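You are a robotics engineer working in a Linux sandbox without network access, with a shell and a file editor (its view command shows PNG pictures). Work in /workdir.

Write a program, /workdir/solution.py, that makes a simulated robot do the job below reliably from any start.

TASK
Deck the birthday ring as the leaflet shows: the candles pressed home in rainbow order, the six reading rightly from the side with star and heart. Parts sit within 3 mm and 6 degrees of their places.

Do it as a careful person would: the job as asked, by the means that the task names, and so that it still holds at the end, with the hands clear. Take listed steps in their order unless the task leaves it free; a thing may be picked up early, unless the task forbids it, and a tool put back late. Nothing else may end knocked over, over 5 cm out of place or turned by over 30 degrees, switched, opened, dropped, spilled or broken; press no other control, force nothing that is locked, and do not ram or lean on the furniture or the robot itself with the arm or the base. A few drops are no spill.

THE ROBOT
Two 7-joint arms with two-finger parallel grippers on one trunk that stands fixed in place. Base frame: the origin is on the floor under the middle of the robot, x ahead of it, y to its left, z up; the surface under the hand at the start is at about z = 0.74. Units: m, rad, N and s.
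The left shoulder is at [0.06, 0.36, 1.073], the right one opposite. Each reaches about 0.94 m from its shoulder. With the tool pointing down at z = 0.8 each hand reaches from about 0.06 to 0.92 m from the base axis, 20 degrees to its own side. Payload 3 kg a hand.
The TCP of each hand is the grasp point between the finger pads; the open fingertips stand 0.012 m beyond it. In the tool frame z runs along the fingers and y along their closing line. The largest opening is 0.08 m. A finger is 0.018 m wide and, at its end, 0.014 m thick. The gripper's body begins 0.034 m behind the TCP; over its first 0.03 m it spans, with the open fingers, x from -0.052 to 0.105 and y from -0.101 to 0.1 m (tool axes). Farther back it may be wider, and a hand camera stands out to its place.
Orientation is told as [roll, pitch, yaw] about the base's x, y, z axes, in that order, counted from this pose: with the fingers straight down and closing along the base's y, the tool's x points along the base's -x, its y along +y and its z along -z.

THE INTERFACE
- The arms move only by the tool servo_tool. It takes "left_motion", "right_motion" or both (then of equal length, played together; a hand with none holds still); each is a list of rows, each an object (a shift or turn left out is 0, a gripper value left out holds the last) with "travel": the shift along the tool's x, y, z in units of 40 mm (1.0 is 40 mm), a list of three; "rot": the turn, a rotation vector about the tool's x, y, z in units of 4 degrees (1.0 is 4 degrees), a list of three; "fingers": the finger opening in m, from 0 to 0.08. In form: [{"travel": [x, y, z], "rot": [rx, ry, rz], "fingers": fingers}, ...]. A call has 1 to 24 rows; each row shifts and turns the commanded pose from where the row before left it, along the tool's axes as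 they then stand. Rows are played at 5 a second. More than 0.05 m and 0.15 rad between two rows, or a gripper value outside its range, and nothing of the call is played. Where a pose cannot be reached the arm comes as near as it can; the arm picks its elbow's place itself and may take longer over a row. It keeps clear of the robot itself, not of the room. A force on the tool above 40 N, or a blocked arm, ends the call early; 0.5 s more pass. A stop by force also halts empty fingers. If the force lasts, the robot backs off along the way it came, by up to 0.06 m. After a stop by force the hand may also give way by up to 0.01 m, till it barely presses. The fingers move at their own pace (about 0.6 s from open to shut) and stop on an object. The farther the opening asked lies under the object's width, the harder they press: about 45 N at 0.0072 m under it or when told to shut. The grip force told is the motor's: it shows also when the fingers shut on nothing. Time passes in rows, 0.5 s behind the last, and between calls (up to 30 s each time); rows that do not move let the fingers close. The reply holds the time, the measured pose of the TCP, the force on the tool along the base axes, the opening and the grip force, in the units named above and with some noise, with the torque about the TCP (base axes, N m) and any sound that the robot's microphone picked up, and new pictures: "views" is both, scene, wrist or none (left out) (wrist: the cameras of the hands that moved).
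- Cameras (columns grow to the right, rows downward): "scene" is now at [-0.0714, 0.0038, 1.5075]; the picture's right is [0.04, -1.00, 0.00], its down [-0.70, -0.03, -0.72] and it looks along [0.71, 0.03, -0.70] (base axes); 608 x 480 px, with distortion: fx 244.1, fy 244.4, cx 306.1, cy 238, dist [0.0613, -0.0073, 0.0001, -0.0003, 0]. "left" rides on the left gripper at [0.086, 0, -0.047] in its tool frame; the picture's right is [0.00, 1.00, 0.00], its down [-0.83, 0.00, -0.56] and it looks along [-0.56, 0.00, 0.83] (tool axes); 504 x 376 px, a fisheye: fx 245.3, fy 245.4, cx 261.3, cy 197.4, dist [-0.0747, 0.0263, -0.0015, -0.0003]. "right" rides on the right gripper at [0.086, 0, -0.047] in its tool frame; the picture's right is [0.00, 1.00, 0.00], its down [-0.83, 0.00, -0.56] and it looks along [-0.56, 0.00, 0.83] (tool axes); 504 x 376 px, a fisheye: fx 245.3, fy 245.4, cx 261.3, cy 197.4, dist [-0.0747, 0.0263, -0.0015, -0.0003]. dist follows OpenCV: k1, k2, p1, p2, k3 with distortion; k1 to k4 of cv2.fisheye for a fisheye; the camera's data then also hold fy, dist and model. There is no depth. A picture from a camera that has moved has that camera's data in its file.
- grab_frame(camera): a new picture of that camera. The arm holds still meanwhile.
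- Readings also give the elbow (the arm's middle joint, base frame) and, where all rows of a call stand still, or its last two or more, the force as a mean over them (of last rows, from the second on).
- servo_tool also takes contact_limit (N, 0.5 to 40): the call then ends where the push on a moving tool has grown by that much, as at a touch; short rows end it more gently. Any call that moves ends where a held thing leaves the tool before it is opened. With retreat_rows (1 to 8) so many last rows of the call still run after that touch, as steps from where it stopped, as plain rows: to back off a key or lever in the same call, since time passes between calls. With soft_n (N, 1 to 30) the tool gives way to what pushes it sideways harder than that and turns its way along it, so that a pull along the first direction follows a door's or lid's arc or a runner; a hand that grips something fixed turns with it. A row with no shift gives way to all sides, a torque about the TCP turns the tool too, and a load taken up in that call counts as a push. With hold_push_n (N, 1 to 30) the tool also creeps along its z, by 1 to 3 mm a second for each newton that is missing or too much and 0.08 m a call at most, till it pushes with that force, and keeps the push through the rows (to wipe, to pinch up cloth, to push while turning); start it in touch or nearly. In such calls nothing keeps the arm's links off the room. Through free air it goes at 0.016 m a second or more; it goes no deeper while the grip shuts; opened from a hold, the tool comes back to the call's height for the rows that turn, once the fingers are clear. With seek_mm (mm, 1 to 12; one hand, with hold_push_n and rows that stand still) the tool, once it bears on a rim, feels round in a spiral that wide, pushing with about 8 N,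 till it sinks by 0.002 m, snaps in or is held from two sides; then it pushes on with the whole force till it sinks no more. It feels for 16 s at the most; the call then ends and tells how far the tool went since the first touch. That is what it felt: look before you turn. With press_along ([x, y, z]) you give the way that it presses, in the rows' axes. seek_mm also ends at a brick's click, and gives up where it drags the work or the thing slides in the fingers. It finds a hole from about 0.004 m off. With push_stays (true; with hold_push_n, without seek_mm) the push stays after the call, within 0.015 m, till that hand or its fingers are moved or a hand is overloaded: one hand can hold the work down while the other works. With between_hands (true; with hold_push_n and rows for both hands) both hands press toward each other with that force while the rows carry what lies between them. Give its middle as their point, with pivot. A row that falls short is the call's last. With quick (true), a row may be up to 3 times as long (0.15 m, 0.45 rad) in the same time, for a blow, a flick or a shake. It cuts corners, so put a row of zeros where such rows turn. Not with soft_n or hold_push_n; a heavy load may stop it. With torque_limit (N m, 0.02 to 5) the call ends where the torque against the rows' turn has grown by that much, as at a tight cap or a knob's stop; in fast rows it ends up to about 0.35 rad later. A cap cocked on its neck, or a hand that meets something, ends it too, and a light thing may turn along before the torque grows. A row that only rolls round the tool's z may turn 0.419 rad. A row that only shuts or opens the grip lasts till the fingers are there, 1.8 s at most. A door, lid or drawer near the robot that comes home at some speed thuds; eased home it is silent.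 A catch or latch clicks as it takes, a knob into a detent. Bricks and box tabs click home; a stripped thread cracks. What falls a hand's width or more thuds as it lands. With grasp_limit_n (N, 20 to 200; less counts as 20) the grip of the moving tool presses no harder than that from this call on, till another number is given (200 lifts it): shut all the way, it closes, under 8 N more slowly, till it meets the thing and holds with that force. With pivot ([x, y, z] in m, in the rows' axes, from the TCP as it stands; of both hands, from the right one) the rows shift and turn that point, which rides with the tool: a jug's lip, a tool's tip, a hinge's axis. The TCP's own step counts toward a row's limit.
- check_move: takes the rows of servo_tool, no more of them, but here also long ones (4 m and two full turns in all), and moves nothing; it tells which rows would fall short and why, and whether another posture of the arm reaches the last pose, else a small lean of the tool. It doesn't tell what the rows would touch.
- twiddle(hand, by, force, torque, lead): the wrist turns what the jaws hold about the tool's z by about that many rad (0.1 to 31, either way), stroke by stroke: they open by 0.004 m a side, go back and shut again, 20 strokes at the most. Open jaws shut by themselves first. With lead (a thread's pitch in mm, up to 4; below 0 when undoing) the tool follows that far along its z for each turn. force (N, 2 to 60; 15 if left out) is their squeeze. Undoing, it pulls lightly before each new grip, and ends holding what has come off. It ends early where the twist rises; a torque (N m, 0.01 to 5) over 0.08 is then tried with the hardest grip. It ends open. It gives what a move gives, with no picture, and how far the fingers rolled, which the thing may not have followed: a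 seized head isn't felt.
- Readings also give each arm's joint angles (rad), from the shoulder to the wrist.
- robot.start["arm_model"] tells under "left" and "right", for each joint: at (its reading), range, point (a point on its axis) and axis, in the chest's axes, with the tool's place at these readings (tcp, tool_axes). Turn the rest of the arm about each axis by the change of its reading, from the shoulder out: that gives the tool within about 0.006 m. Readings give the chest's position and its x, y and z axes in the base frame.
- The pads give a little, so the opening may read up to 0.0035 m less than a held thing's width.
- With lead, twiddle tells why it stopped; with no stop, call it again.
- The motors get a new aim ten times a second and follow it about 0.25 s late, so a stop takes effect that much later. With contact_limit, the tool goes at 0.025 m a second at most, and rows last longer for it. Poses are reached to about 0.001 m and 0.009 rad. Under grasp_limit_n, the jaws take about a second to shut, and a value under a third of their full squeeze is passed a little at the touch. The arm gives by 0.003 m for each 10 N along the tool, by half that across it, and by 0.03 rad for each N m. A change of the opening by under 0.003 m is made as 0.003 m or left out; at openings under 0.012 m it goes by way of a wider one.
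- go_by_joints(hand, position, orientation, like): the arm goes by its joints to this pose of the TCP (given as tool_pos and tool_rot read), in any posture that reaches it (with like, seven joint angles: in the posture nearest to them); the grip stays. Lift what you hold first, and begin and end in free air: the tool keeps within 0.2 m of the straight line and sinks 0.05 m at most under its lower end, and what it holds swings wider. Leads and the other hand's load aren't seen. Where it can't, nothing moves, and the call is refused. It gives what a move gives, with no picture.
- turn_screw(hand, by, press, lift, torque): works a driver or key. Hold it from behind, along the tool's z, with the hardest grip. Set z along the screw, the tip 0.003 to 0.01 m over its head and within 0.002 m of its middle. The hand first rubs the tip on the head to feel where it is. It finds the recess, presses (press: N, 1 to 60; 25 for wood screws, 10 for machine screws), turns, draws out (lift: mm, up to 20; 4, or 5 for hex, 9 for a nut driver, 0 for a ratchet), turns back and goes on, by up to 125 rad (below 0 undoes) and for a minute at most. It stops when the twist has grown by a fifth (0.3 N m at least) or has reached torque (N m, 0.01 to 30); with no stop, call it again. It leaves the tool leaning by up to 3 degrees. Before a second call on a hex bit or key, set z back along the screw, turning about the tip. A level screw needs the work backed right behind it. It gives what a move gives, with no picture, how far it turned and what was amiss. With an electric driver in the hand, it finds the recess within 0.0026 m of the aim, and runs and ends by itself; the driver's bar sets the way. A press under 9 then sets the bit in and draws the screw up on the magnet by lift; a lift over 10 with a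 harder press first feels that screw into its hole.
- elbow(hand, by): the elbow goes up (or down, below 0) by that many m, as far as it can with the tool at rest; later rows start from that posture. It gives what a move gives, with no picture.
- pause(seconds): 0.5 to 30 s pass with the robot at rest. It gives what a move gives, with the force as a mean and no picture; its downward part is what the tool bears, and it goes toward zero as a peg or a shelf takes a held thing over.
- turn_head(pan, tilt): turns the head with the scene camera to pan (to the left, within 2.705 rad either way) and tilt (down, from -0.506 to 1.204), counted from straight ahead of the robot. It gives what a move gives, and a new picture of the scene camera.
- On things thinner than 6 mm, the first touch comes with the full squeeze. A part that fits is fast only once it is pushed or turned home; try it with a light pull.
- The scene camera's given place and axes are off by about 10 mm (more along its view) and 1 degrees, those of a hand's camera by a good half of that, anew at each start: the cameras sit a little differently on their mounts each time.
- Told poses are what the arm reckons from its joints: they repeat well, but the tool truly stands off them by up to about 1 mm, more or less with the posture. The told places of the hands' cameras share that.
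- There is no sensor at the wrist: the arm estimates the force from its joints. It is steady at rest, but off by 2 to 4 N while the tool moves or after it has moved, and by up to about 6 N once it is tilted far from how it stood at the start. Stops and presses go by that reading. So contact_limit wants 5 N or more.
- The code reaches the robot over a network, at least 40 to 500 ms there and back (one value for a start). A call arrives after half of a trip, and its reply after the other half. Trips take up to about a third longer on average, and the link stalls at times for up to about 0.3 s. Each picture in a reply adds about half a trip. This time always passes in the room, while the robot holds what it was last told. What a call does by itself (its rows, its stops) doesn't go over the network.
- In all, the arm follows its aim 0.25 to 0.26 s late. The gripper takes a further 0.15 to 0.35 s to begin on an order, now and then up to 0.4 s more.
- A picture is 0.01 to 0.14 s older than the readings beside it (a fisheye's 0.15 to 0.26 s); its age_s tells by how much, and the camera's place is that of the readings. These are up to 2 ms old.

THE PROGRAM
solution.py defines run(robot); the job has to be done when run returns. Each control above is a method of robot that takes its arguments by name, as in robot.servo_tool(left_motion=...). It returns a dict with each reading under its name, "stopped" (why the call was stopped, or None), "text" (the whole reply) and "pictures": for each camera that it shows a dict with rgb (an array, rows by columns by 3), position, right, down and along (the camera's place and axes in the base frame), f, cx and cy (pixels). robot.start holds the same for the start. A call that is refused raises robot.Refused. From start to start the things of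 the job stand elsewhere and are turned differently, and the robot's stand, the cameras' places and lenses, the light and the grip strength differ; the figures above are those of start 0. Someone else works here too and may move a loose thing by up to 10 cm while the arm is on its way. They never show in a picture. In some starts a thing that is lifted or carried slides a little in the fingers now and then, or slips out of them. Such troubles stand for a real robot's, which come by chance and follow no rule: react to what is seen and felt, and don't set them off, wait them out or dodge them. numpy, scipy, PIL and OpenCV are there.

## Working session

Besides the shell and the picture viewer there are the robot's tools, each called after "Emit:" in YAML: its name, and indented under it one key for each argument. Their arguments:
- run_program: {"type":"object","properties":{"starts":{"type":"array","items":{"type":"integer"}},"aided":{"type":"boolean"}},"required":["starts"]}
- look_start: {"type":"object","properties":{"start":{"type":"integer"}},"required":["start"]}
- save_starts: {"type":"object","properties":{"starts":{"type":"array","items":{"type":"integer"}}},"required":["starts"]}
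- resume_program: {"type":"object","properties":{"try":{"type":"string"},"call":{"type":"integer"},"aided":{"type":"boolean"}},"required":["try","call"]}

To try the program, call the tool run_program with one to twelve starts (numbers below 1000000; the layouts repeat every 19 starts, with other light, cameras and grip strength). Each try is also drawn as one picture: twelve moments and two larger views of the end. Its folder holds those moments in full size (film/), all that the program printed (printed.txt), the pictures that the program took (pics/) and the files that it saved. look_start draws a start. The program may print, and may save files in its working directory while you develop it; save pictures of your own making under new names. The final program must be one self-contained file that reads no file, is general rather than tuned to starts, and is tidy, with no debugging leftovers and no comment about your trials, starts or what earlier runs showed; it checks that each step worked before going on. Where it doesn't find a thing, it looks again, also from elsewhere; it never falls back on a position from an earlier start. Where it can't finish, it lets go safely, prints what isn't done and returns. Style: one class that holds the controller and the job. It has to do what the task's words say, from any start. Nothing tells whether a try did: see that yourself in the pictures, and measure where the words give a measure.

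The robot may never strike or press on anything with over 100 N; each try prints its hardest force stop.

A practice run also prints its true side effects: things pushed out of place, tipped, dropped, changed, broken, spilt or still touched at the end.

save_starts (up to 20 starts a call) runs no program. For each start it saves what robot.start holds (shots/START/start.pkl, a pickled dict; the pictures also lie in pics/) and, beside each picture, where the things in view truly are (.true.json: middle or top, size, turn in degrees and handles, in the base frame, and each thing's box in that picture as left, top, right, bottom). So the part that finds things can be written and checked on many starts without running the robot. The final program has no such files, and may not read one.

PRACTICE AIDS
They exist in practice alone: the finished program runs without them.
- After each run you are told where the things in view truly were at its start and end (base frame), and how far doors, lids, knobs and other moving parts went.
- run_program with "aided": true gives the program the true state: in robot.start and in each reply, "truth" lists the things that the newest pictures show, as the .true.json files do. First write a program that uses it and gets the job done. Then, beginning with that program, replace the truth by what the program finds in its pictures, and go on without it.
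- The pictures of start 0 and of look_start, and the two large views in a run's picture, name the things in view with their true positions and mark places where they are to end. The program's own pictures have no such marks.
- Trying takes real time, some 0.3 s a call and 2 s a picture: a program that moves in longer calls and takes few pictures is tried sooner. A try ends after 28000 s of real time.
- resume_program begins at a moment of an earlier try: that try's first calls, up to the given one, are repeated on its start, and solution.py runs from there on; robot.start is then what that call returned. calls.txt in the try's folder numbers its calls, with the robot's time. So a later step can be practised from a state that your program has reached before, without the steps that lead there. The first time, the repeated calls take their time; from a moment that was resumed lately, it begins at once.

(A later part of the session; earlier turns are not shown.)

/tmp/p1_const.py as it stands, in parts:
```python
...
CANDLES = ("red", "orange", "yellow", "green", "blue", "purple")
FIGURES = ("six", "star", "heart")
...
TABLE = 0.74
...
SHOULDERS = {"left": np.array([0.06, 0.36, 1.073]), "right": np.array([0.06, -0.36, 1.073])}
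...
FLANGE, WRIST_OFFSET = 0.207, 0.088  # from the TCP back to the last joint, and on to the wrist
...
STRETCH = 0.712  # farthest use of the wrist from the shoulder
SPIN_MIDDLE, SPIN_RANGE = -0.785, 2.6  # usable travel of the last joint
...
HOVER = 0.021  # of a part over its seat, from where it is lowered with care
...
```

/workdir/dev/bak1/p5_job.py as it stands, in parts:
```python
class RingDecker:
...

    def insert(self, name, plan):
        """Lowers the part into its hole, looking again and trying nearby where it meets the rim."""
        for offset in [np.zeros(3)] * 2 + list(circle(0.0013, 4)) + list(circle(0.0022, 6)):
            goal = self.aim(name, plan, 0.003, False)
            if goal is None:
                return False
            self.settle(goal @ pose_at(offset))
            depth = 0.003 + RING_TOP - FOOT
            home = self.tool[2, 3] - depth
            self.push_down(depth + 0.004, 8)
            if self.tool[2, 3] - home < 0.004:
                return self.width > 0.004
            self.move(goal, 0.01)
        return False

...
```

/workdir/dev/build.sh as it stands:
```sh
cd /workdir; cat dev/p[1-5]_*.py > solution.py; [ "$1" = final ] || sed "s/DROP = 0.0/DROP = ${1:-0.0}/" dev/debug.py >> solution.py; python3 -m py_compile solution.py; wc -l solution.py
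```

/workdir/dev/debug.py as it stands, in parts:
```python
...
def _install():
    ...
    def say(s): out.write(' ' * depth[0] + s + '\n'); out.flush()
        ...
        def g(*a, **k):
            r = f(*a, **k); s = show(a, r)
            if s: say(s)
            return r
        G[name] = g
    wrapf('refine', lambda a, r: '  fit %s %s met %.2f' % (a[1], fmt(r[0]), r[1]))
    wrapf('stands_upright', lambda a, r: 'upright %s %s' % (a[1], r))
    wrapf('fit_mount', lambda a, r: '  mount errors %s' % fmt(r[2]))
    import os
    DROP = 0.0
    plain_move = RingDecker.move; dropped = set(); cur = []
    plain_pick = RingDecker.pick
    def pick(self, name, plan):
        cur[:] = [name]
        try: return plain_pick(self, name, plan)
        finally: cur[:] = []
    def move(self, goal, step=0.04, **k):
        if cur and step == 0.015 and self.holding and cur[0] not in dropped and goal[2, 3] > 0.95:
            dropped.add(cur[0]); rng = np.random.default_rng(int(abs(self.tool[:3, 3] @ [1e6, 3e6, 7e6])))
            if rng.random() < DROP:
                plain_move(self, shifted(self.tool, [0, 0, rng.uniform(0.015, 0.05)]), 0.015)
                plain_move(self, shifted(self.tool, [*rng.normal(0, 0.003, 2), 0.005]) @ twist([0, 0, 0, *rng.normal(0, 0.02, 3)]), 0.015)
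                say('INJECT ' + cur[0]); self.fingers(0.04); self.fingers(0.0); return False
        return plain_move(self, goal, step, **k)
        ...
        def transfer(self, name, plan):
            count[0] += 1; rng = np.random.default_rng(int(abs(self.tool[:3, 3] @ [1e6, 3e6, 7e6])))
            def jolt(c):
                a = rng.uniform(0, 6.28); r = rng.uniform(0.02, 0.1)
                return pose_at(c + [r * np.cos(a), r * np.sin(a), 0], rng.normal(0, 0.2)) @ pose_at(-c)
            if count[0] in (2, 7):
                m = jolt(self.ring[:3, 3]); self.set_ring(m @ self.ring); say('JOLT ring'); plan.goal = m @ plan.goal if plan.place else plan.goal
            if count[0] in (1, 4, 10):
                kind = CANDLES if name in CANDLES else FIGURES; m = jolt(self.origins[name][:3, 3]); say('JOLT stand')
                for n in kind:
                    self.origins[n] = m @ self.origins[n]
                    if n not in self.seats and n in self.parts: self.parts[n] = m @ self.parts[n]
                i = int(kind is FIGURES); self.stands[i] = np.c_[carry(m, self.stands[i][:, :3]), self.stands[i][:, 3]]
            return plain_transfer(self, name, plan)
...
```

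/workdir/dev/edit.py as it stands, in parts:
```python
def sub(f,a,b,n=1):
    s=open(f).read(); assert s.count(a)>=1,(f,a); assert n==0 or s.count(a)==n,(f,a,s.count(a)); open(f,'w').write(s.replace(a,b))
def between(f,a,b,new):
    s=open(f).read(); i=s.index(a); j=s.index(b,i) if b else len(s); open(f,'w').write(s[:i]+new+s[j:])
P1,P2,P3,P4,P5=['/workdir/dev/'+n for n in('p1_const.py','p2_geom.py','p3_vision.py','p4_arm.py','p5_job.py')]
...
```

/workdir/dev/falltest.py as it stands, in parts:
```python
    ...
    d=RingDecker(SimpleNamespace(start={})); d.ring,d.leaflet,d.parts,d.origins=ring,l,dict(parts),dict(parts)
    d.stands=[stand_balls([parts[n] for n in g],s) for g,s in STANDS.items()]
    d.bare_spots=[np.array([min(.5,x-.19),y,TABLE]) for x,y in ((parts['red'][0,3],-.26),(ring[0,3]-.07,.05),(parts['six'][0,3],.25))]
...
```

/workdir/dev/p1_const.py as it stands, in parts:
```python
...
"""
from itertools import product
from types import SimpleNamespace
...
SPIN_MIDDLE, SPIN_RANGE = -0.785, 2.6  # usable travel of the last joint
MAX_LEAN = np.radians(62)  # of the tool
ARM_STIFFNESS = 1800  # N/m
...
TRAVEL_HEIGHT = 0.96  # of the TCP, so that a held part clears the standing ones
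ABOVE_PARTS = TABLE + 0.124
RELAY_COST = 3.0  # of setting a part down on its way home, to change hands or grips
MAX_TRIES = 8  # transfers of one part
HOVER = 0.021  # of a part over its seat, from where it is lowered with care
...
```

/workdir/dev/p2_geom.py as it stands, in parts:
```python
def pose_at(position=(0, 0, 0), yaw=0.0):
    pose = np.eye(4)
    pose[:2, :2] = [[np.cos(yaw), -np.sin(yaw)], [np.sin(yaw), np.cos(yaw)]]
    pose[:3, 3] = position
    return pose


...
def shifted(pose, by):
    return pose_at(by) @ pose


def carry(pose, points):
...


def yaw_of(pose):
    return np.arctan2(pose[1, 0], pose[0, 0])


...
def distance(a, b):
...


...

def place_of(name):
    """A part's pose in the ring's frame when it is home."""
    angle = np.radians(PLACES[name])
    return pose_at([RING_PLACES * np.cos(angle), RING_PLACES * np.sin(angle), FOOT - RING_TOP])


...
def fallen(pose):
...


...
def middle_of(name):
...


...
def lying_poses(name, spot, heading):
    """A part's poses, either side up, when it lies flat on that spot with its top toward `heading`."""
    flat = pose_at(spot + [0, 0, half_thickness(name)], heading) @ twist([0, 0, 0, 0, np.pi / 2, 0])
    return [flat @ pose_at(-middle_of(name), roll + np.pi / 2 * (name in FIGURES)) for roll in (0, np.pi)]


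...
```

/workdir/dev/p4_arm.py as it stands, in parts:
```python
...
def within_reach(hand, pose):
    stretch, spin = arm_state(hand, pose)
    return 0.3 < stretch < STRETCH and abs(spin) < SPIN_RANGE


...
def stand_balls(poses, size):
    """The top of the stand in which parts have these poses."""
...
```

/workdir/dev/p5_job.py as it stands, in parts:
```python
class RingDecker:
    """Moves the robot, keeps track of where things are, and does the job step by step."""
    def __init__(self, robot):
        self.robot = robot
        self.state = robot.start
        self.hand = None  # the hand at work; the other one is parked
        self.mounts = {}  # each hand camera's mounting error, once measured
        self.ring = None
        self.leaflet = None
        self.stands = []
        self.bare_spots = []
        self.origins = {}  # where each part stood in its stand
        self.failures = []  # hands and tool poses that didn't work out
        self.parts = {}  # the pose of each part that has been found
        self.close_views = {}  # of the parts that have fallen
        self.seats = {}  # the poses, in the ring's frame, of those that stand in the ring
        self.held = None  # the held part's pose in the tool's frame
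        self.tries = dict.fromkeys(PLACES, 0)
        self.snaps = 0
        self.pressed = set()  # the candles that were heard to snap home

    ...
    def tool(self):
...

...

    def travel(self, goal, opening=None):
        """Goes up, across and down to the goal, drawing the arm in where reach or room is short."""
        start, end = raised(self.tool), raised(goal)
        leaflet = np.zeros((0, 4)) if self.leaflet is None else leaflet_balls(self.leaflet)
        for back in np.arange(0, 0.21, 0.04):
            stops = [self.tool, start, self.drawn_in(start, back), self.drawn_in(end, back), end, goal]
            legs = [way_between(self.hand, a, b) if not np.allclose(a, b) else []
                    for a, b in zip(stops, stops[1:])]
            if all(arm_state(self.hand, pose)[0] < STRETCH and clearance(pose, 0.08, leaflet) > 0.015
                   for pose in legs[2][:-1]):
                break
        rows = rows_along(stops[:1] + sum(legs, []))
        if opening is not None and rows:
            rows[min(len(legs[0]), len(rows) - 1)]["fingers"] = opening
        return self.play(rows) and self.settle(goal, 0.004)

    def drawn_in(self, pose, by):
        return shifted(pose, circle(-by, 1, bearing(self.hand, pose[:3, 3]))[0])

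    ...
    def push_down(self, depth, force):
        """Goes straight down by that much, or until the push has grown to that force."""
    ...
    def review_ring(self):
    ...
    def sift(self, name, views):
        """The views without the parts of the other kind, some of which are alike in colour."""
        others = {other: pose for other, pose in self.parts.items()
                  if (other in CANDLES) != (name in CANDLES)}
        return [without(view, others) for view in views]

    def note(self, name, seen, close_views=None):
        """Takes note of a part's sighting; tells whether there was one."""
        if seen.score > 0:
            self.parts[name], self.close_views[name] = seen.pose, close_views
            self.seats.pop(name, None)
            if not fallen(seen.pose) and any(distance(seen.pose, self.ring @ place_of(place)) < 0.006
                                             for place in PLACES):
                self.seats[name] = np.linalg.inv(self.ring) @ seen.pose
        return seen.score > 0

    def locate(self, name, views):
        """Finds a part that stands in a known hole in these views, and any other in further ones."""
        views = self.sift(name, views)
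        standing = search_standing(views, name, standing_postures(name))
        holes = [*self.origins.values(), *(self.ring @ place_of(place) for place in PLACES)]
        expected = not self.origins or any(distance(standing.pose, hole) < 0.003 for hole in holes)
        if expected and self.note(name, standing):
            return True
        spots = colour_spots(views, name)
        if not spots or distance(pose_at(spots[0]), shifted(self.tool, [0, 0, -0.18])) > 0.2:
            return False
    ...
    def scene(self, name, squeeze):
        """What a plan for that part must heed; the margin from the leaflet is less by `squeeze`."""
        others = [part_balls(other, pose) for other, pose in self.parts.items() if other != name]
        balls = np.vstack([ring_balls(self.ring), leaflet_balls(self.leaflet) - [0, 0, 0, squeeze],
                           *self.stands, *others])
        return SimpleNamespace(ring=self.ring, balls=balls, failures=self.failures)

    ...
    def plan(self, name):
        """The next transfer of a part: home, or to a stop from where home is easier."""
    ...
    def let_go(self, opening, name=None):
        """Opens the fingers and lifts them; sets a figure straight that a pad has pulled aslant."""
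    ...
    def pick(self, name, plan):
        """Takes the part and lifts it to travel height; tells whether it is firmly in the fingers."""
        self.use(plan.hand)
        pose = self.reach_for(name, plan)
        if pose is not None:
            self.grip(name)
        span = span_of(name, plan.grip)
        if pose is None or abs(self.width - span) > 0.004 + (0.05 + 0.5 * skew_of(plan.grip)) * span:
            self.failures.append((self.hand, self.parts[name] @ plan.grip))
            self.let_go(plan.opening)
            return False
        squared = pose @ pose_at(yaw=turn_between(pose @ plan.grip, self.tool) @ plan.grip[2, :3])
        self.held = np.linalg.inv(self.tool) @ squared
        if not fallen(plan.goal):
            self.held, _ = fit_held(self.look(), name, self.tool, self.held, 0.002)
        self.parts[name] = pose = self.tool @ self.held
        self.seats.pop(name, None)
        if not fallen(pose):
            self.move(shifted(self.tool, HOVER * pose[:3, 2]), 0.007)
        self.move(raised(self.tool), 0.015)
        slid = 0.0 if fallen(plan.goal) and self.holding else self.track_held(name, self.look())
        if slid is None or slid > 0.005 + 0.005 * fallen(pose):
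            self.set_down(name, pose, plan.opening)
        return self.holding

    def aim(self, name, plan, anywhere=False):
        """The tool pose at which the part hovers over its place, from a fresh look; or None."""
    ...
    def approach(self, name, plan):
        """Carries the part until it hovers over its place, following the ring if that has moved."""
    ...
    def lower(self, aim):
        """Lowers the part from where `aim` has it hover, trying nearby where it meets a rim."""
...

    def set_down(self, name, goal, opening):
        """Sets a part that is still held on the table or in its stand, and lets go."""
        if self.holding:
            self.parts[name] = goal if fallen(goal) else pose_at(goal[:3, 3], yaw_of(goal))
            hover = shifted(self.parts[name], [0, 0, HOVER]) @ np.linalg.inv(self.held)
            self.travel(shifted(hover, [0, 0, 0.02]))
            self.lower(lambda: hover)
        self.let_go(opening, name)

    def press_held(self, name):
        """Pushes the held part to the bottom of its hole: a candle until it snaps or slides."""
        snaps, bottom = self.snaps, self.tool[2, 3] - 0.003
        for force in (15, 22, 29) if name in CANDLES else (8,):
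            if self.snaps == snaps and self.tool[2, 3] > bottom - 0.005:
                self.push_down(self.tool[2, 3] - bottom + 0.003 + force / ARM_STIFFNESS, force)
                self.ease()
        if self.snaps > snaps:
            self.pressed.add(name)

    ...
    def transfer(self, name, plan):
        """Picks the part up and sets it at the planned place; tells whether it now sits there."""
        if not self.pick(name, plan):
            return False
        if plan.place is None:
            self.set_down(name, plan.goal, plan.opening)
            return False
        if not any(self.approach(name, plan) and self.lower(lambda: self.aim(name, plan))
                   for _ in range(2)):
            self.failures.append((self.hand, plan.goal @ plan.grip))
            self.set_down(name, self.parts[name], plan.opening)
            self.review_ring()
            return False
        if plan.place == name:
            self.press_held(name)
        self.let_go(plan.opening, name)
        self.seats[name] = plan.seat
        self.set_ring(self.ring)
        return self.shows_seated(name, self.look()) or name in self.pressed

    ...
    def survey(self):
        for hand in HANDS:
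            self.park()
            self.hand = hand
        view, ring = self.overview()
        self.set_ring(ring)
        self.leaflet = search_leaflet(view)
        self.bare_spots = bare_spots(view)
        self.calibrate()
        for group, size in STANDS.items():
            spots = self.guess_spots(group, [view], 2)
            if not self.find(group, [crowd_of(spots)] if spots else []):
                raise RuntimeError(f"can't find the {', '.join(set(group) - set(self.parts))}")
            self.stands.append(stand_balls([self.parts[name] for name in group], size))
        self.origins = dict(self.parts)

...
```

```bash
cd /workdir && mkdir -p dev/bak5 && cp dev/p[1-5]_*.py dev/debug.py dev/bak5/ && cat dev/edit.py && python3 - <<'E'
exec(open('/workdir/dev/edit.py').read())
sub(P1,'''MAX_LEAN =''','''OTHER_ARM = 0.44  # least distance of the last joint from the other arm's shoulder
WOUND = 2.3  # angle of the first joint from which it is near its stop
EASY_POSTURE = (0.3, 0.2, 0.0, 2.0, 0.0, 1.0)  # of all joints but the last
MAX_LEAN =''')
sub(P1,'''ABOVE_PARTS =''','''SWING_HEIGHT = 1.18  # the same for a move by the joints, which must clear the leaflet too
ABOVE_PARTS =''')
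sub(P1,'MAX_TRIES = 8','MAX_TRIES = 12')
sub(P4,'''    return 0.3 < stretch < STRETCH and abs(spin) < SPIN_RANGE
''','''    apart = np.linalg.norm(carry(pose, [0, 0, -FLANGE]) - SHOULDERS[hand] * [1, -1, 1])
    return 0.3 < stretch < STRETCH and abs(spin) < SPIN_RANGE and apart > OTHER_ARM
''')
sub(P5,'''    def travel(self, goal, opening=None):
        """Goes up,''','''    def cross(self, goal, opening):
        """Goes up,''')
sub(P5,'''    def drawn_in(self''','''    def travel(self, goal, opening=None):
        """Crosses to the goal; does so anew from an easy posture if the shoulder has wound up."""
        arrived = self.cross(goal, opening)
        angles = self.state[f"{self.hand}_joint angles"]
        if abs(angles[0]) < WOUND:
            return arrived
        high = self.drawn_in(shifted(self.tool, [0, 0, SWING_HEIGHT - self.tool[2, 3]]), 0.06)
        if self.cross(high, None):
            with suppress(self.robot.Refused):
                self.state = self.robot.go_by_joints(
                    hand=self.hand, position=self.state[f"{self.hand}_tool_pos"],
                    orientation=self.state[f"{self.hand}_tool_rot"], like=[*EASY_POSTURE, angles[6]])
        return self.cross(goal, opening)

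    def drawn_in(self''')
sub(P1,'from itertools','from contextlib import suppress\nfrom itertools')
sub(P5,'''                self.seats[name] = np.linalg.inv(self.ring) @ seen.pose
        return seen.score > 0
''','''                self.seats[name] = np.linalg.inv(self.ring) @ seen.pose
            elif not fallen(seen.pose) and self.origins:
                self.follow_stand(name, seen.pose)
        return seen.score > 0

    def follow_stand(self, name, pose):
        """Shifts the record of a stand's holes along with a part that is seen standing in one."""
        kind = kind_of(name)
        hole = min((self.origins[other] for other in kind), key=lambda hole: distance(hole, pose))
        by = (pose - (hole if distance(hole, pose) < 0.015 else self.origins[name]))[:3, 3] * [1, 1, 0]
        self.origins.update({other: shifted(self.origins[other], by) for other in kind})
        self.stands[kind] += [*by, 0]
''')
sub(P5,'self.stands = []','self.stands = {}  # the room that each stand takes')
sub(P5,'*self.stands, *others','*self.stands.values(), *others')
sub(P5,'self.stands.append(stand_balls([self.parts[name] for name in group], size))','self.stands[group] = stand_balls([self.parts[name] for name in group], size)')
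sub(P5,'kind = CANDLES if name in CANDLES else FIGURES','kind = kind_of(name)')
sub(P5,'if (other in CANDLES) != (name in CANDLES)}','if other not in kind_of(name)}')
sub(P2,'def place_of(','''def kind_of(name):
    return CANDLES if name in CANDLES else FIGURES


def place_of(''')
sub(P2,'''    return [flat @ pose_at(-middle_of(name), roll + np.pi / 2 * (name in FIGURES)) for roll in (0, np.pi)]
''','''    rolls = np.array([0, np.pi]) + np.pi / 2 * (name in FIGURES)
    return [flat @ pose_at(-middle_of(name), roll) for roll in rolls]
''')
between(P5,'    def set_down(','    def press_held(','''    def set_down(self, name, goal):
        """Lowers the held part to the table or into its stand; tells whether it got there."""
        if not self.holding:
            return False
        goal = goal if fallen(goal) else pose_at(goal[:3, 3], yaw_of(goal))
        hover = shifted(goal, [0, 0, HOVER]) @ np.linalg.inv(self.held)
        return self.travel(shifted(hover, [0, 0, 0.02])) and self.lower(lambda: hover)

    def put_back(self, name, opening):
        """Leaves a part that is still held where it was taken, or else on what lies under it."""
        if not self.set_down(name, self.parts[name]) and self.holding:
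            self.push_down((self.tool @ self.held)[2, 3] - TABLE, 8)
        self.let_go(opening, name)

''')
sub(P5,'self.set_down(name, pose, plan.opening)','self.put_back(name, plan.opening)')
between(P5,'        if plan.place is None:\n            self.set_down','        self.seats[name] = plan.seat','''        if not (self.set_down(name, plan.goal) if plan.place is None else self.insert(name, plan)):
            self.failures.append((self.hand, plan.goal @ plan.grip))
            self.put_back(name, plan.opening)
            self.review_ring()
            return False
        if plan.place == name:
            self.press_held(name)
        self.let_go(plan.opening, name)
        if plan.place is None:
            self.parts[name] = plan.goal
            return False
''')
sub(P5,'    def set_down(','''    def insert(self, name, plan):
        """Lowers the held part into the ring at the planned place; tells whether it got there."""
        return any(self.approach(name, plan) and self.lower(lambda: self.aim(name, plan))
                   for _ in range(2))

    def set_down(''')
sub(D,"i = int(kind is FIGURES); self.stands[i]","i = kind; self.stands[i]")
sub(D,"    import os\n","""    plain_travel = RingDecker.travel
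    def travel(self, *a, **k):
        r = self.robot
        if not hasattr(self, 'wrapped'):
            self.wrapped = True; plain = r.go_by_joints
            def gbj(**k):
                q = self.state[self.hand + '_joint angles']; s = plain(**k)
                say('UNWIND %s -> %s t%.0f %s' % (q, s[self.hand + '_joint angles'], s['clock'], s['stopped'])); return s
            self.robot = SimpleNamespace(Refused=r.Refused, go_by_joints=gbj, **{n: getattr(r, n) for n in ('servo_tool', 'grab_frame', 'turn_head')})
        return plain_travel(self, *a, **k)
    RingDecker.travel = travel
""")
E
sed -i 's/d.stands=\[stand_balls(\[parts\[n\] for n in g\],s) for g,s in STANDS.items()\]/d.stands={g:stand_balls([parts[n] for n in g],s) for g,s in STANDS.items()}/' dev/plantest.py dev/falltest.py
sh dev/build.sh; grep -n "def transfer" -A24 dev/p5_job.py; python3 dev/plantest.py
```

```text
def sub(f,a,b,n=1):
    s=open(f).read(); assert s.count(a)>=1,(f,a); assert n==0 or s.count(a)==n,(f,a,s.count(a)); open(f,'w').write(s.replace(a,b))
def between(f,a,b,new):
    s=open(f).read(); i=s.index(a); j=s.index(b,i) if b else len(s); open(f,'w').write(s[:i]+new+s[j:])
P1,P2,P3,P4,P5=['/workdir/dev/'+n for n in('p1_const.py','p2_geom.py','p3_vision.py','p4_arm.py','p5_job.py')]
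D='/workdir/dev/debug.py'
1609 solution.py
480:    def transfer(self, name, plan):
481-        """Picks the part up and sets it at the planned place; tells whether it now sits there."""
482-        if not self.pick(name, plan):
483-            return False
484-        if not (self.set_down(name, plan.goal) if plan.place is None else self.insert(name, plan)):
485-            self.failures.append((self.hand, plan.goal @ plan.grip))
486-            self.put_back(name, plan.opening)
487-            self.review_ring()
488-            return False
489-        if plan.place == name:
490-            self.press_held(name)
491-        self.let_go(plan.opening, name)
492-        if plan.place is None:
493-            self.parts[name] = plan.goal
494-            return False
495-        self.seats[name] = plan.seat
496-        self.set_ring(self.ring)
497-        return self.shows_seated(name, self.look()) or name in self.pressed
498-
499-    # ---------------------------------------------------------------- the job
500-
501-    def is_home(self, name):
502-        return name in self.seats and agrees(name, self.seats[name], place_of(name), 0.006)
503-
504-    def survey(self):
0 six l-5 gre r yel l15 ora l20 blu r red l20(c2.9 s0.672) pur r10 hea l sta l 3.3
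1 six l5 gre>red r(c3.4 s0.654) gre l5 yel l10 blu l15 ora r5 pur r25(c2.7 s0.700) red r hea l5 sta l 4.6
2 six l5 gre r yel l blu r ora l5 pur l red l hea l sta l 3.9
3 six r5 gre r yel r blu r ora r pur r red r hea l sta l 2.6
4 six>heart l5(c3.7 s0.602) six r-5 gre r yel r10 ora r20 blu r red r20 pur r hea l sta l 2.5
5 six l-5 gre r yel r blu l ora r pur l5 red r hea l sta l5 3.8
6 six r5 gre r yel r blu r ora r pur r red r hea r sta r 2.5
7 six l20 gre r10 yel r15 blu r ora r pur r5 red r5 hea l sta l10 1.9
8 six l10 gre r yel r5 ora r20 blu r red r25(c2.8 s0.699) pur r5 sta l20 hea l5 3.0
9 six l5 gre r yel l blu r ora l-5 pur r red l hea l sta l 3.5
10 six l5 gre r-5 yel r blu r ora r pur r red r hea l sta l 2.4
11 six l-5 gre r yel l blu l5 ora r pur l red r hea l-5 sta l 3.2
12 six r-5 gre r yel r blu r ora r pur r red r hea l sta l 3.0
13 six l10 gre r yel l10 blu r ora r5 pur r red r hea l sta l 3.0
14 six l-5 gre r yel r blu r ora r pur r red r10 sta l25(c2.8 s0.551) hea l 2.8
15 six l gre r yel r blu r ora r5 pur r red r5 hea l sta l 2.8
16 six l5 gre r yel r10 ora r20 blu r red r25 pur r5 hea l sta l 2.7
17 six l10 gre r yel r blu r ora r pur r red r hea l sta l 2.5
18 six l-5 gre r5 yel r blu r ora r pur r5 red r5 hea l sta l 2.1
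```

Emit:
run_program:
  starts: [2016,3001,3002,3003]

```text
start 2016: the program ran to its end; ended at 499 s after 238 calls; force stops 0; side effects: none; picture: runs/032_start2016/film.png
truly, at the start (base frame, m): birthday ring middle [0.56, 0.1, 0.753], turned -98.0 degrees; number six middle [0.641, 0.389, 0.801], turned -26.0 degrees; wooden star middle [0.62, 0.344, 0.785], turned -26.0 degrees; wooden heart middle [0.663, 0.434, 0.783], turned -26.0 degrees; birthday candle middle [0.609, -0.171, 0.797], turned -72.0 degrees; birthday candle middle [0.567, -0.237, 0.797], turned -72.0 degrees; birthday candle middle [0.536, -0.142, 0.797], turned -72.0 degrees; birthday candle middle [0.624, -0.219, 0.797], turned -72.0 degrees; birthday candle middle [0.552, -0.19, 0.797], turned -72.0 degrees; birthday candle middle [0.593, -0.124, 0.797], turned -72.0 degrees; candle block middle [0.58, -0.18, 0.754], turned -72.0 degrees; figure holder middle [0.641, 0.389, 0.753], turned -116.0 degrees; leaflet middle [0.891, 0.125, 0.873], turned -85.0 degrees
truly, at the end (base frame, m): birthday ring middle [0.56, 0.1, 0.753], turned -98.0 degrees; number six middle [0.659, 0.086, 0.801], turned -98.0 degrees; wooden star middle [0.472, 0.146, 0.785], turned -98.0 degrees; wooden heart middle [0.463, 0.079, 0.783], turned -97.0 degrees; birthday candle middle [0.522, 0.192, 0.798], turned -49.0 degrees; birthday candle middle [0.591, 0.195, 0.798], turned -94.0 degrees; birthday candle middle [0.645, 0.153, 0.798], turned -139.0 degrees; birthday candle middle [0.627, 0.026, 0.798], turned -36.0 degrees; birthday candle middle [0.564, 0.0, 0.798], turned -82.0 degrees; birthday candle middle [0.499, 0.021, 0.798], turned -34.0 degrees; figure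 holder middle [0.641, 0.388, 0.753], turned -116.0 degrees
The ring is decked.
cpu 17 s

start 3001: the program ran to its end; ended at 440 s after 230 calls; force stops 0; side effects: none; picture: runs/032_start3001/film.png
truly, at the start (base frame, m): birthday ring middle [0.631, 0.065, 0.753], turned 124.0 degrees; number six middle [0.694, 0.362, 0.801], turned 23.0 degrees; wooden star middle [0.714, 0.316, 0.785], turned 23.0 degrees; wooden heart middle [0.674, 0.408, 0.783], turned 23.0 degrees; birthday candle middle [0.815, -0.204, 0.797], turned -87.0 degrees; birthday candle middle [0.758, -0.257, 0.797], turned -87.0 degrees; birthday candle middle [0.752, -0.157, 0.797], turned -87.0 degrees; birthday candle middle [0.818, -0.254, 0.797], turned -87.0 degrees; birthday candle middle [0.755, -0.207, 0.797], turned -87.0 degrees; birthday candle middle [0.812, -0.154, 0.797], turned -87.0 degrees; candle block middle [0.785, -0.205, 0.754], turned -87.0 degrees; figure holder middle [0.694, 0.362, 0.753], turned -67.0 degrees
truly, at the end (base frame, m): birthday ring middle [0.63, 0.064, 0.753], turned 124.0 degrees; number six middle [0.547, 0.008, 0.801], turned 125.0 degrees; wooden star middle [0.727, 0.089, 0.785], turned -56.0 degrees; wooden heart middle [0.688, 0.145, 0.783], turned -56.0 degrees; birthday candle middle [0.72, 0.021, 0.798], turned -6.0 degrees; birthday candle middle [0.671, -0.027, 0.798], turned -36.0 degrees; birthday candle middle [0.603, -0.032, 0.798], turned -113.0 degrees; birthday candle middle [0.53, 0.074, 0.798], turned -68.0 degrees; birthday candle middle [0.56, 0.136, 0.798], turned -115.0 degrees; birthday candle middle [0.622, 0.164, 0.798], turned -129.0 degrees
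The ring is decked.
cpu 15 s

start 3002: the program ran to its end; ended at 479 s after 238 calls; force stops 0; side effects: none; picture: runs/032_start3002/film.png
truly, at the start (base frame, m): birthday ring middle [0.744, 0.133, 0.753], turned -171.0 degrees; number six middle [0.791, 0.413, 0.801], turned -3.0 degrees; wooden star middle [0.788, 0.363, 0.785], turned -3.0 degrees; wooden heart middle [0.794, 0.463, 0.783], turned -3.0 degrees; birthday candle middle [0.734, -0.168, 0.797], turned -86.0 degrees; birthday candle middle [0.677, -0.221, 0.797], turned -86.0 degrees; birthday candle middle [0.671, -0.122, 0.797], turned -86.0 degrees; birthday candle middle [0.737, -0.218, 0.797], turned -86.0 degrees; birthday candle middle [0.674, -0.172, 0.797], turned -86.0 degrees; birthday candle middle [0.731, -0.118, 0.797], turned -86.0 degrees; candle block middle [0.704, -0.17, 0.754], turned -86.0 degrees; card game middle [0.44, 1.0, 0.749], turned 4.0 degrees; raisin box middle [0.58, 1.02, 0.749], turned -10.0 degrees
truly, at the end (base frame, m): birthday ring middle [0.743, 0.132, 0.753], turned -171.0 degrees; number six middle [0.759, 0.034, 0.801], turned -171.0 degrees; wooden star middle [0.762, 0.23, 0.785], turned 10.0 degrees; wooden heart middle [0.694, 0.22, 0.783], turned 9.0 degrees; birthday candle middle [0.821, 0.196, 0.798], turned -107.0 degrees; birthday candle middle [0.843, 0.131, 0.798], turned -48.0 degrees; birthday candle middle [0.819, 0.067, 0.798], turned -63.0 degrees; birthday candle middle [0.692, 0.047, 0.798], turned -109.0 degrees; birthday candle middle [0.649, 0.1, 0.798], turned -61.0 degrees; birthday candle middle [0.65, 0.168, 0.798], turned -61.0 degrees
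The ring is decked.
cpu 16 s

start 3003: the program ran to its end; ended at 498 s after 251 calls; force stops 0; side effects: none; picture: runs/032_start3003/film.png
truly, at the start (base frame, m): birthday ring middle [0.739, 0.126, 0.753], turned -13.0 degrees; number six middle [0.737, 0.388, 0.801], turned -21.0 degrees; wooden star middle [0.719, 0.341, 0.785], turned -21.0 degrees; wooden heart middle [0.755, 0.434, 0.783], turned -21.0 degrees; birthday candle middle [0.727, -0.171, 0.797], turned -124.0 degrees; birthday candle middle [0.649, -0.178, 0.797], turned -124.0 degrees; birthday candle middle [0.705, -0.095, 0.797], turned -124.0 degrees; birthday candle middle [0.699, -0.212, 0.797], turned -124.0 degrees; birthday candle middle [0.677, -0.137, 0.797], turned -124.0 degrees; birthday candle middle [0.755, -0.129, 0.797], turned -124.0 degrees; figure holder middle [0.737, 0.388, 0.753], turned -111.0 degrees; candle block middle [0.702, -0.154, 0.754], turned -124.0 degrees
truly, at the end (base frame, m): birthday ring middle [0.738, 0.126, 0.753], turned -12.0 degrees; number six middle [0.76, 0.224, 0.801], turned -13.0 degrees; wooden star middle [0.684, 0.042, 0.785], turned -12.0 degrees; wooden heart middle [0.752, 0.027, 0.783], turned -13.0 degrees; birthday candle middle [0.643, 0.096, 0.798], turned -105.0 degrees; birthday candle middle [0.646, 0.164, 0.798], turned -105.0 degrees; birthday candle middle [0.692, 0.215, 0.798], turned -61.0 degrees; birthday candle middle [0.817, 0.187, 0.798], turned -137.0 degrees; birthday candle middle [0.838, 0.122, 0.798], turned -75.0 degrees; birthday candle middle [0.812, 0.059, 0.798], turned -76.0 degrees
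The ring is decked.
cpu 18 s
```

```bash
cd /workdir && python3 dev/summ.py '032*' | cut -c1-200; grep -B3 -A4 UNWIND runs/032*/trace.txt | grep -v " fit " | cut -c1-220; grep -c "out of reach" runs/032*/trace.txt
```

```text
032_start2016 six:l1 gre:r1* yel:l1* blu:r1* ora:l1* pur:l1* red:l1* hea:l1 sta:l1
032_start3001 six:l1 gre:r1* yel:r1* blu:r1* ora:r1* pur:r1* red:r1* hea:l1 sta:l1
032_start3002 six:l1 gre:r1* yel:l1* ora:l1* blu:r1* ?red red:l1* pur:r1* hea:l1 sta:l1
032_start3003 six:l1 gre:r1>red gre:l1* yel:l1* blu:l1* ora:r1* pur:l1* red:r1* hea:l1 sta:l1
runs/032_start2016/trace.txt- PICK heart plan(left heart 0.2 <0.0 0.0 55.0 y-0.0 l0.0>)
runs/032_start2016/trace.txt-  ~13 l <662.7 434.2 875.4 y154.5 l0.3> F[-0.2, -0.7, -0.3] w0.0318 t392   
runs/032_start2016/trace.txt-  ~9 l <603.3 425.9 1179.6 y154.4 l0.3> F[0.5, -0.3, 0.7] w0.0318 t395   
runs/032_start2016/trace.txt:  UNWIND [-1.506, -0.202, 1.283, 1.841, 0.202, 1.365, -0.717] -> [-0.185, -0.052, 0.059, 1.852, 0.01, 1.34, -0.572] t399 None
runs/032_start2016/trace.txt-  ~9 l <662.2 433.5 876.3 y154.5 l0.1> F[-0.9, 0.1, 0.3] w0.0318 t402   
runs/032_start2016/trace.txt-  ~1 l <662.2 433.6 876.7 y154.5 l0.2> F[-0.6, -0.2, 0.3] w0.0318 t403 pic55  
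--
runs/032_start3002/trace.txt- PICK purple plan(right purple 0.4 <0.0 0.0 72.0 y-165.0 l10.0>)
runs/032_start3002/trace.txt-  ~21 l <360.0 559.8 1061.7 y-163.0 l0.3> F[-0.8, -0.6, -0.2] w0.0799 t327   
runs/032_start3002/trace.txt-  ~4 l <310.2 526.3 1179.7 y-163.0 l0.3> F[-0.3, 0.7, 0.4] w0.0799 t329   
runs/032_start3002/trace.txt:  UNWIND [-2.466, 1.292, 2.459, 2.442, -0.686, 1.843, 0.536] -> [-0.565, -0.834, -0.014, 2.515, -0.012, 1.457, -0.276] t336 None
runs/032_start3002/trace.txt-  ~4 l <359.5 559.4 1059.9 y-163.0 l0.2> F[0.1, 0.3, -1.0] w0.0799 t338   
runs/032_start3002/trace.txt-  ~18 r <731.4 -118.2 878.3 y-165.1 l10.0> F[1.4, -1.4, 1.0] w0.0320 t342   
runs/032_start3002/trace.txt-  ~1 r <731.3 -118.0 878.6 y-165.1 l10.0> F[1.3, -1.5, 1.3] w0.0320 t343 pic49  
runs/032_start2016/trace.txt:0
runs/032_start3001/trace.txt:0
runs/032_start3002/trace.txt:0
runs/032_start3003/trace.txt:0
```

```bash
cd /workdir && sed -i 's/^WOUND = 2.3/WOUND = 2.5/' dev/p1_const.py && sh dev/build.sh 0.5 && sed -i "s/if rng.random() < DROP:/if rng.random() < (0.9 if cur[0] in FIGURES else 0.25):/" solution.py
```

```text
1609 solution.py
```

Emit:
run_program:
  starts: [0,3,6,17,8,12]
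  aided: true

```text
start 0: the program ran to its end; ended at 799 s after 383 calls; force stops 0; side effects: none; picture: runs/033_start0/film.png
truly, at the start (base frame, m): birthday ring middle [0.744, 0.133, 0.753], turned -171.0 degrees; number six middle [0.791, 0.413, 0.801], turned -3.0 degrees; wooden star middle [0.788, 0.363, 0.785], turned -3.0 degrees; wooden heart middle [0.794, 0.463, 0.783], turned -3.0 degrees; birthday candle middle [0.734, -0.168, 0.797], turned -86.0 degrees; birthday candle middle [0.677, -0.221, 0.797], turned -86.0 degrees; birthday candle middle [0.671, -0.122, 0.797], turned -86.0 degrees; birthday candle middle [0.737, -0.218, 0.797], turned -86.0 degrees; birthday candle middle [0.674, -0.172, 0.797], turned -86.0 degrees; birthday candle middle [0.731, -0.118, 0.797], turned -86.0 degrees; candle block middle [0.704, -0.17, 0.754], turned -86.0 degrees; figure holder middle [0.791, 0.413, 0.753], turned -93.0 degrees
truly, at the end (base frame, m): birthday ring middle [0.743, 0.133, 0.753], turned -171.0 degrees; number six middle [0.88, 0.401, 0.767], turned 177.0 degrees; wooden star middle [0.762, 0.231, 0.785], turned 9.0 degrees; wooden heart middle [0.825, 0.427, 0.779], turned 64.0 degrees; birthday candle middle [0.821, 0.196, 0.798], turned -109.0 degrees; birthday candle middle [0.843, 0.132, 0.798], turned -48.0 degrees; birthday candle middle [0.819, 0.068, 0.798], turned -64.0 degrees; birthday candle middle [0.692, 0.047, 0.798], turned -92.0 degrees; birthday candle middle [0.649, 0.1, 0.798], turned 30.0 degrees; birthday candle middle [0.65, 0.169, 0.798], turned 54.0 degrees
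! transfer six t81
! transfer orange t208
! transfer blue t292
! transfer purple t435
! transfer heart t535
! transfer star t586
Not at its place: six, heart.
cpu 85 s

start 3: the program ran to its end; ended at 1123 s after 499 calls; force stops 0; side effects: none; picture: runs/033_start3/film.png
truly, at the start (base frame, m): birthday ring middle [0.551, -0.005, 0.753], turned 92.0 degrees; number six middle [0.547, 0.25, 0.801], turned -24.0 degrees; wooden star middle [0.527, 0.204, 0.785], turned -24.0 degrees; wooden heart middle [0.566, 0.296, 0.783], turned -24.0 degrees; birthday candle middle [0.636, -0.327, 0.797], turned -111.0 degrees; birthday candle middle [0.561, -0.351, 0.797], turned -111.0 degrees; birthday candle middle [0.598, -0.258, 0.797], turned -111.0 degrees; birthday candle middle [0.617, -0.373, 0.797], turned -111.0 degrees; birthday candle middle [0.58, -0.305, 0.797], turned -111.0 degrees; birthday candle middle [0.654, -0.28, 0.797], turned -111.0 degrees; figure holder middle [0.547, 0.25, 0.753], turned -114.0 degrees; candle block middle [0.608, -0.316, 0.754], turned -111.0 degrees; leaflet middle [0.859, -0.056, 0.873], turned -87.0 degrees
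truly, at the end (base frame, m): birthday ring middle [0.551, -0.006, 0.753], turned 93.0 degrees; number six middle [0.451, -0.011, 0.801], turned 92.0 degrees; wooden star middle [0.707, 0.129, 0.759], turned -21.0 degrees; wooden heart middle [0.643, 0.032, 0.783], turned -87.0 degrees; birthday candle middle [0.605, -0.091, 0.798], turned 102.0 degrees; birthday candle middle [0.538, -0.105, 0.798], turned -79.0 degrees; birthday candle middle [0.478, -0.074, 0.798], turned -87.0 degrees; birthday candle middle [0.472, 0.054, 0.798], turned -109.0 degrees; birthday candle middle [0.529, 0.091, 0.798], turned -125.0 degrees; birthday candle middle [0.597, 0.082, 0.798], turned -94.0 degrees; card game middle [0.34, 0.85, 0.749], turned 4.0 degrees
! transfer six t89
! transfer yellow t198
! transfer yellow t252
! transfer yellow t315
! transfer red t555
! transfer heart t672
! transfer heart t732
! transfer six t837
! transfer six t910
! transfer star t981
Not at its place: star.
cpu 197 s

start 6: the program ran to its end; ended at 979 s after 426 calls; force stops 0; side effects: none; picture: runs/033_start6/film.png
truly, at the start (base frame, m): birthday ring middle [0.637, -0.118, 0.753], turned 90.0 degrees; number six middle [0.556, 0.172, 0.801], turned 2.0 degrees; wooden star middle [0.558, 0.122, 0.785], turned 2.0 degrees; wooden heart middle [0.555, 0.222, 0.783], turned 2.0 degrees; birthday candle middle [0.577, -0.359, 0.797], turned -62.0 degrees; birthday candle middle [0.547, -0.431, 0.797], turned -62.0 degrees; birthday candle middle [0.501, -0.342, 0.797], turned -62.0 degrees; birthday candle middle [0.6, -0.403, 0.797], turned -62.0 degrees; birthday candle middle [0.524, -0.387, 0.797], turned -62.0 degrees; birthday candle middle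 [0.554, -0.315, 0.797], turned -62.0 degrees; candle block middle [0.551, -0.373, 0.754], turned -62.0 degrees; figure holder middle [0.556, 0.172, 0.753], turned -88.0 degrees; leaflet middle [0.911, 0.024, 0.873], turned -94.0 degrees
truly, at the end (base frame, m): birthday ring middle [0.637, -0.118, 0.753], turned 90.0 degrees; number six middle [0.537, -0.117, 0.801], turned 90.0 degrees; wooden star middle [0.731, -0.152, 0.785], turned 90.0 degrees; wooden heart middle [0.731, -0.084, 0.783], turned -90.0 degrees; birthday candle middle [0.687, -0.205, 0.798], turned 13.0 degrees; birthday candle middle [0.619, -0.216, 0.798], turned -17.0 degrees; birthday candle middle [0.56, -0.182, 0.798], turned 14.0 degrees; birthday candle middle [0.561, -0.053, 0.798], turned -31.0 degrees; birthday candle middle [0.62, -0.019, 0.798], turned -46.0 degrees; birthday candle middle [0.687, -0.031, 0.798], turned -47.0 degrees; candle block middle [0.551, -0.373, 0.754], turned -62.0 degrees
! transfer six t99
! transfer six t169
! transfer heart t526
! transfer heart t608
! transfer heart t705
! transfer star t816
! transfer star t897
The ring is decked.
cpu 74 s

start 17: the program ran to its end; ended at 630 s after 328 calls; force stops 0; side effects: none; picture: runs/033_start17/film.png
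truly, at the start (base frame, m): birthday ring middle [0.601, -0.065, 0.753], turned -106.0 degrees; number six middle [0.678, 0.225, 0.801], turned -29.0 degrees; wooden star middle [0.654, 0.182, 0.785], turned -29.0 degrees; wooden heart middle [0.703, 0.269, 0.783], turned -29.0 degrees; birthday candle middle [0.66, -0.394, 0.797], turned -116.0 degrees; birthday candle middle [0.584, -0.412, 0.797], turned -116.0 degrees; birthday candle middle [0.628, -0.323, 0.797], turned -116.0 degrees; birthday candle middle [0.638, -0.439, 0.797], turned -116.0 degrees; birthday candle middle [0.606, -0.368, 0.797], turned -116.0 degrees; birthday candle middle [0.682, -0.349, 0.797], turned -116.0 degrees; figure holder middle [0.678, 0.225, 0.753], turned -119.0 degrees; leaflet middle [0.905, -0.005, 0.873], turned -93.0 degrees; candle block middle [0.633, -0.381, 0.754], turned -116.0 degrees
truly, at the end (base frame, m): birthday ring middle [0.601, -0.065, 0.753], turned -106.0 degrees; number six middle [0.697, -0.093, 0.801], turned -107.0 degrees; wooden star middle [0.52, -0.006, 0.785], turned 74.0 degrees; wooden heart middle [0.501, -0.072, 0.783], turned -107.0 degrees; birthday candle middle [0.577, 0.032, 0.798], turned -118.0 degrees; birthday candle middle [0.645, 0.025, 0.798], turned -118.0 degrees; birthday candle middle [0.692, -0.025, 0.798], turned -29.0 degrees; birthday candle middle [0.657, -0.148, 0.798], turned -43.0 degrees; birthday candle middle [0.59, -0.165, 0.798], turned -101.0 degrees; birthday candle middle [0.529, -0.135, 0.798], turned -104.0 degrees; card game middle [0.34, 0.8, 0.749], turned 4.0 degrees; raisin box middle [0.48, 0.82, 0.749], turned -10.0 degrees; candle block middle [0.633, -0.381, 0.754], turned -116.0 degrees
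! transfer six t85
! transfer yellow t199
! transfer heart t436
! transfer star t503
! transfer star t572
The ring is decked.
cpu 25 s

start 8: the program ran to its end; ended at 1136 s after 479 calls; force stops 0; side effects: none; picture: runs/033_start8/film.png
truly, at the start (base frame, m): birthday ring middle [0.642, 0.122, 0.753], turned -175.0 degrees; number six middle [0.866, 0.405, 0.801], turned 32.0 degrees; wooden star middle [0.892, 0.363, 0.785], turned 32.0 degrees; wooden heart middle [0.839, 0.448, 0.783], turned 32.0 degrees; birthday candle middle [0.775, -0.123, 0.797], turned -83.0 degrees; birthday candle middle [0.722, -0.18, 0.797], turned -83.0 degrees; birthday candle middle [0.71, -0.08, 0.797], turned -83.0 degrees; birthday candle middle [0.781, -0.173, 0.797], turned -83.0 degrees; birthday candle middle [0.716, -0.13, 0.797], turned -83.0 degrees; birthday candle middle [0.77, -0.073, 0.797], turned -83.0 degrees; candle block middle [0.746, -0.126, 0.754], turned -83.0 degrees; card game middle [0.44, 1.0, 0.749], turned 4.0 degrees
truly, at the end (base frame, m): birthday ring middle [0.641, 0.121, 0.753], turned -175.0 degrees; number six middle [0.827, 0.516, 0.744], turned -52.0 degrees; wooden star middle [1.057, 0.423, 0.744], turned 100.0 degrees; wooden heart middle [0.598, 0.212, 0.783], turned 6.0 degrees; birthday candle middle [0.723, 0.179, 0.798], turned -108.0 degrees; birthday candle middle [0.74, 0.113, 0.798], turned -64.0 degrees; birthday candle middle [0.712, 0.051, 0.798], turned -48.0 degrees; birthday candle middle [0.583, 0.039, 0.798], turned -94.0 degrees; birthday candle middle [0.544, 0.095, 0.798], turned -93.0 degrees; birthday candle middle [0.55, 0.164, 0.798], turned -63.0 degrees
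! transfer six t99
! transfer star t413
! transfer heart t572
Not at its place: six, star.
cpu 73 s

start 12: the program ran to its end; ended at 919 s after 428 calls; force stops 0; side effects: none; picture: runs/033_start12/film.png
truly, at the start (base frame, m): birthday ring middle [0.579, -0.106, 0.753], turned 169.0 degrees; number six middle [0.624, 0.153, 0.801], turned -36.0 degrees; wooden star middle [0.595, 0.113, 0.785], turned -36.0 degrees; wooden heart middle [0.654, 0.194, 0.783], turned -36.0 degrees; birthday candle middle [0.736, -0.358, 0.797], turned -97.0 degrees; birthday candle middle [0.67, -0.4, 0.797], turned -97.0 degrees; birthday candle middle [0.683, -0.3, 0.797], turned -97.0 degrees; birthday candle middle [0.73, -0.407, 0.797], turned -97.0 degrees; birthday candle middle [0.677, -0.35, 0.797], turned -97.0 degrees; birthday candle middle [0.742, -0.308, 0.797], turned -97.0 degrees; figure holder middle [0.624, 0.153, 0.753], turned -126.0 degrees; candle block middle [0.706, -0.354, 0.754], turned -97.0 degrees
truly, at the end (base frame, m): birthday ring middle [0.579, -0.107, 0.753], turned 169.0 degrees; number six middle [0.561, -0.205, 0.801], turned 169.0 degrees; wooden star middle [0.526, 0.185, 0.759], turned -43.0 degrees; wooden heart middle [0.563, -0.008, 0.783], turned -11.0 degrees; birthday candle middle [0.674, -0.074, 0.798], turned 51.0 degrees; birthday candle middle [0.673, -0.142, 0.798], turned 7.0 degrees; birthday candle middle [0.628, -0.194, 0.798], turned -64.0 degrees; birthday candle middle [0.502, -0.17, 0.798], turned -168.0 degrees; birthday candle middle [0.479, -0.105, 0.798], turned -108.0 degrees; birthday candle middle [0.504, -0.041, 0.798], turned -138.0 degrees; card game middle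 [0.39, 0.8, 0.749], turned 4.0 degrees
! transfer six t93
! transfer six t168
! transfer green t277
! transfer orange t433
! transfer orange t489
! transfer red t626
! transfer heart t718
! transfer star t786
Not at its place: star.
cpu 84 s
```

```bash
cd /workdir && python3 dev/summ.py '033*' | cut -c1-420; for s in 3 12; do echo; grep -n "note star\|plan star\|TRANSFER star" runs/033_start$s/trace.txt | tail -7 | cut -c1-150; done; grep -n "note six\|plan six" runs/033_start8/trace.txt | tail -3 | cut -c1-150;  grep -n "note six\|plan six\|note heart\|plan heart" runs/033_start0/trace.txt | tail -6 | cut -c1-150
```

```text
033_start0 six:l0INJB! NOPLAN:six gre:r1* NOPLAN:six yel:l1* NOPLAN:six ora:l0INJB! NOPLAN:six ora:l1* NOPLAN:six blu:r0INJB! NOPLAN:six blu:r1* NOPLAN:six red:l1* NOPLAN:six pur:r0INJB! NOPLAN:six pur:r1* NOPLAN:six hea:l0INJB! NOPLAN:six NOPLAN:heart sta:l0INJB! NOPLAN:six NOPLAN:heart sta:l2 NOPLAN:six NOPLAN:heart NOPLAN:six NOPLAN:heart NOPLAN:six NOPLAN:heart
033_start3 six:r0INJ(slid26)BDROP! NOPLAN:six gre:r1* NOPLAN:six yel:r0INJB! NOPLAN:six yel:r0>NoneDROPB! NOPLAN:six yel:r1>NoneB! NOPLAN:six yel:r1* NOPLAN:six blu:r1* NOPLAN:six ora:r1* NOPLAN:six pur:r1* NOPLAN:six red:r0INJB! NOPLAN:six red:r1* NOPLAN:six hea:l0INJB! NOPLAN:six hea:l1(slid16)B! NOPLAN:six hea:l1 six:l1>NoneB! six:l1>NoneB! six:l1 sta:l0INJB! NOPLAN:star
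033_start6 six:r0INJB! six:l1>NoneB! six:r1 gre:r1* yel:r1* blu:r1* ora:r1* pur:r1* red:r1* hea:r0INJB! hea:l1>NoneB! hea:l7>NoneB! hea:r1 sta:r0INJB! sta:l1>NoneB! sta:r1
033_start8 six:l0INJB! NOPLAN:six gre:r1* NOPLAN:six yel:r1* NOPLAN:six blu:r1* NOPLAN:six ora:r1* NOPLAN:six red:r1* NOPLAN:six pur:r1* NOPLAN:six sta:l0INJB! NOPLAN:six hea:l0DROPINJB! NOPLAN:six hea:l1 NOPLAN:six
033_start12 six:r0INJB! six:l1>NoneB! six:r1 gre:r0INJB! gre:r1* yel:r1* blu:r1* ora:r0INJB! ora:r1>NoneB! ?orange ora:r1* pur:r1* red:r0INJB! red:r1* hea:l0INJB! hea:l1 sta:l0INJB! NOPLAN:star
033_start17 six:l0INJB! six:l1 gre:r1* yel:r0INJB! yel:r1* blu:r1* ora:r1* pur:r1* red:r1* hea:l0INJB! hea:l1 sta:l0INJB! sta:l1>NoneB! sta:l1

1514: note star loose 1.12 <737.5 115.8 750.0 y-20.7 l72.9> axis [-0.889, 0.352, 0.294]
1516:plan star -> plan(  inf )
1578:  note star loose 1.11 <737.6 116.2 749.7 y-20.9 l72.5> axis [-0.889, 0.345, 0.301]
1581:plan star -> plan(  inf )
1643:  note star loose 1.12 <737.8 115.9 749.7 y-20.6 l72.6> axis [-0.89, 0.345, 0.299]
1646:plan star -> plan(  inf )
1708:  note star loose 1.07 <737.6 116.0 749.6 y-20.7 l71.9> axis [-0.886, 0.344, 0.311]

1332: note star loose 1.41 <550.3 162.9 750.0 y137.6 l73.2> axis [-0.697, 0.657, 0.289]
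1334:plan star -> plan(  inf )
1396:  note star loose 1.38 <550.0 162.9 749.9 y138.3 l73.1> axis [-0.696, 0.656, 0.291]
1399:plan star -> plan(  inf )
1459:  note star loose 1.42 <549.9 163.0 750.4 y137.7 l73.2> axis [-0.696, 0.657, 0.289]
1462:plan star -> plan(  inf )
1524:  note star loose 1.41 <550.2 163.1 750.3 y138.0 l73.2> axis [-0.699, 0.654, 0.289]
1215:  note six loose 1.54 <786.6 484.6 744.0 y-50.4 l90.0> axis [0.771, 0.637, 0.0]
1321:plan six -> plan(  inf )
1375:  note six loose 1.54 <787.0 484.2 744.0 y-49.8 l90.0> axis [0.764, 0.645, 0.0]
1280:  note six loose 1.20 <828.0 402.0 778.4 y177.9 l99.4> axis [0.986, -0.031, -0.164]
1301:  note heart loose 1.67 <795.1 438.3 775.9 y-115.8 l83.0> axis [0.922, -0.366, 0.123]
1304:plan six -> plan(  inf )
1305:plan heart -> plan(  inf )
1358:  note six loose 1.18 <829.7 401.6 781.7 y178.3 l103.4> axis [0.972, -0.028, -0.232]
1379:  note heart loose 1.64 <794.7 438.4 776.8 y-116.3 l82.7> axis [0.921, -0.369, 0.126]
```

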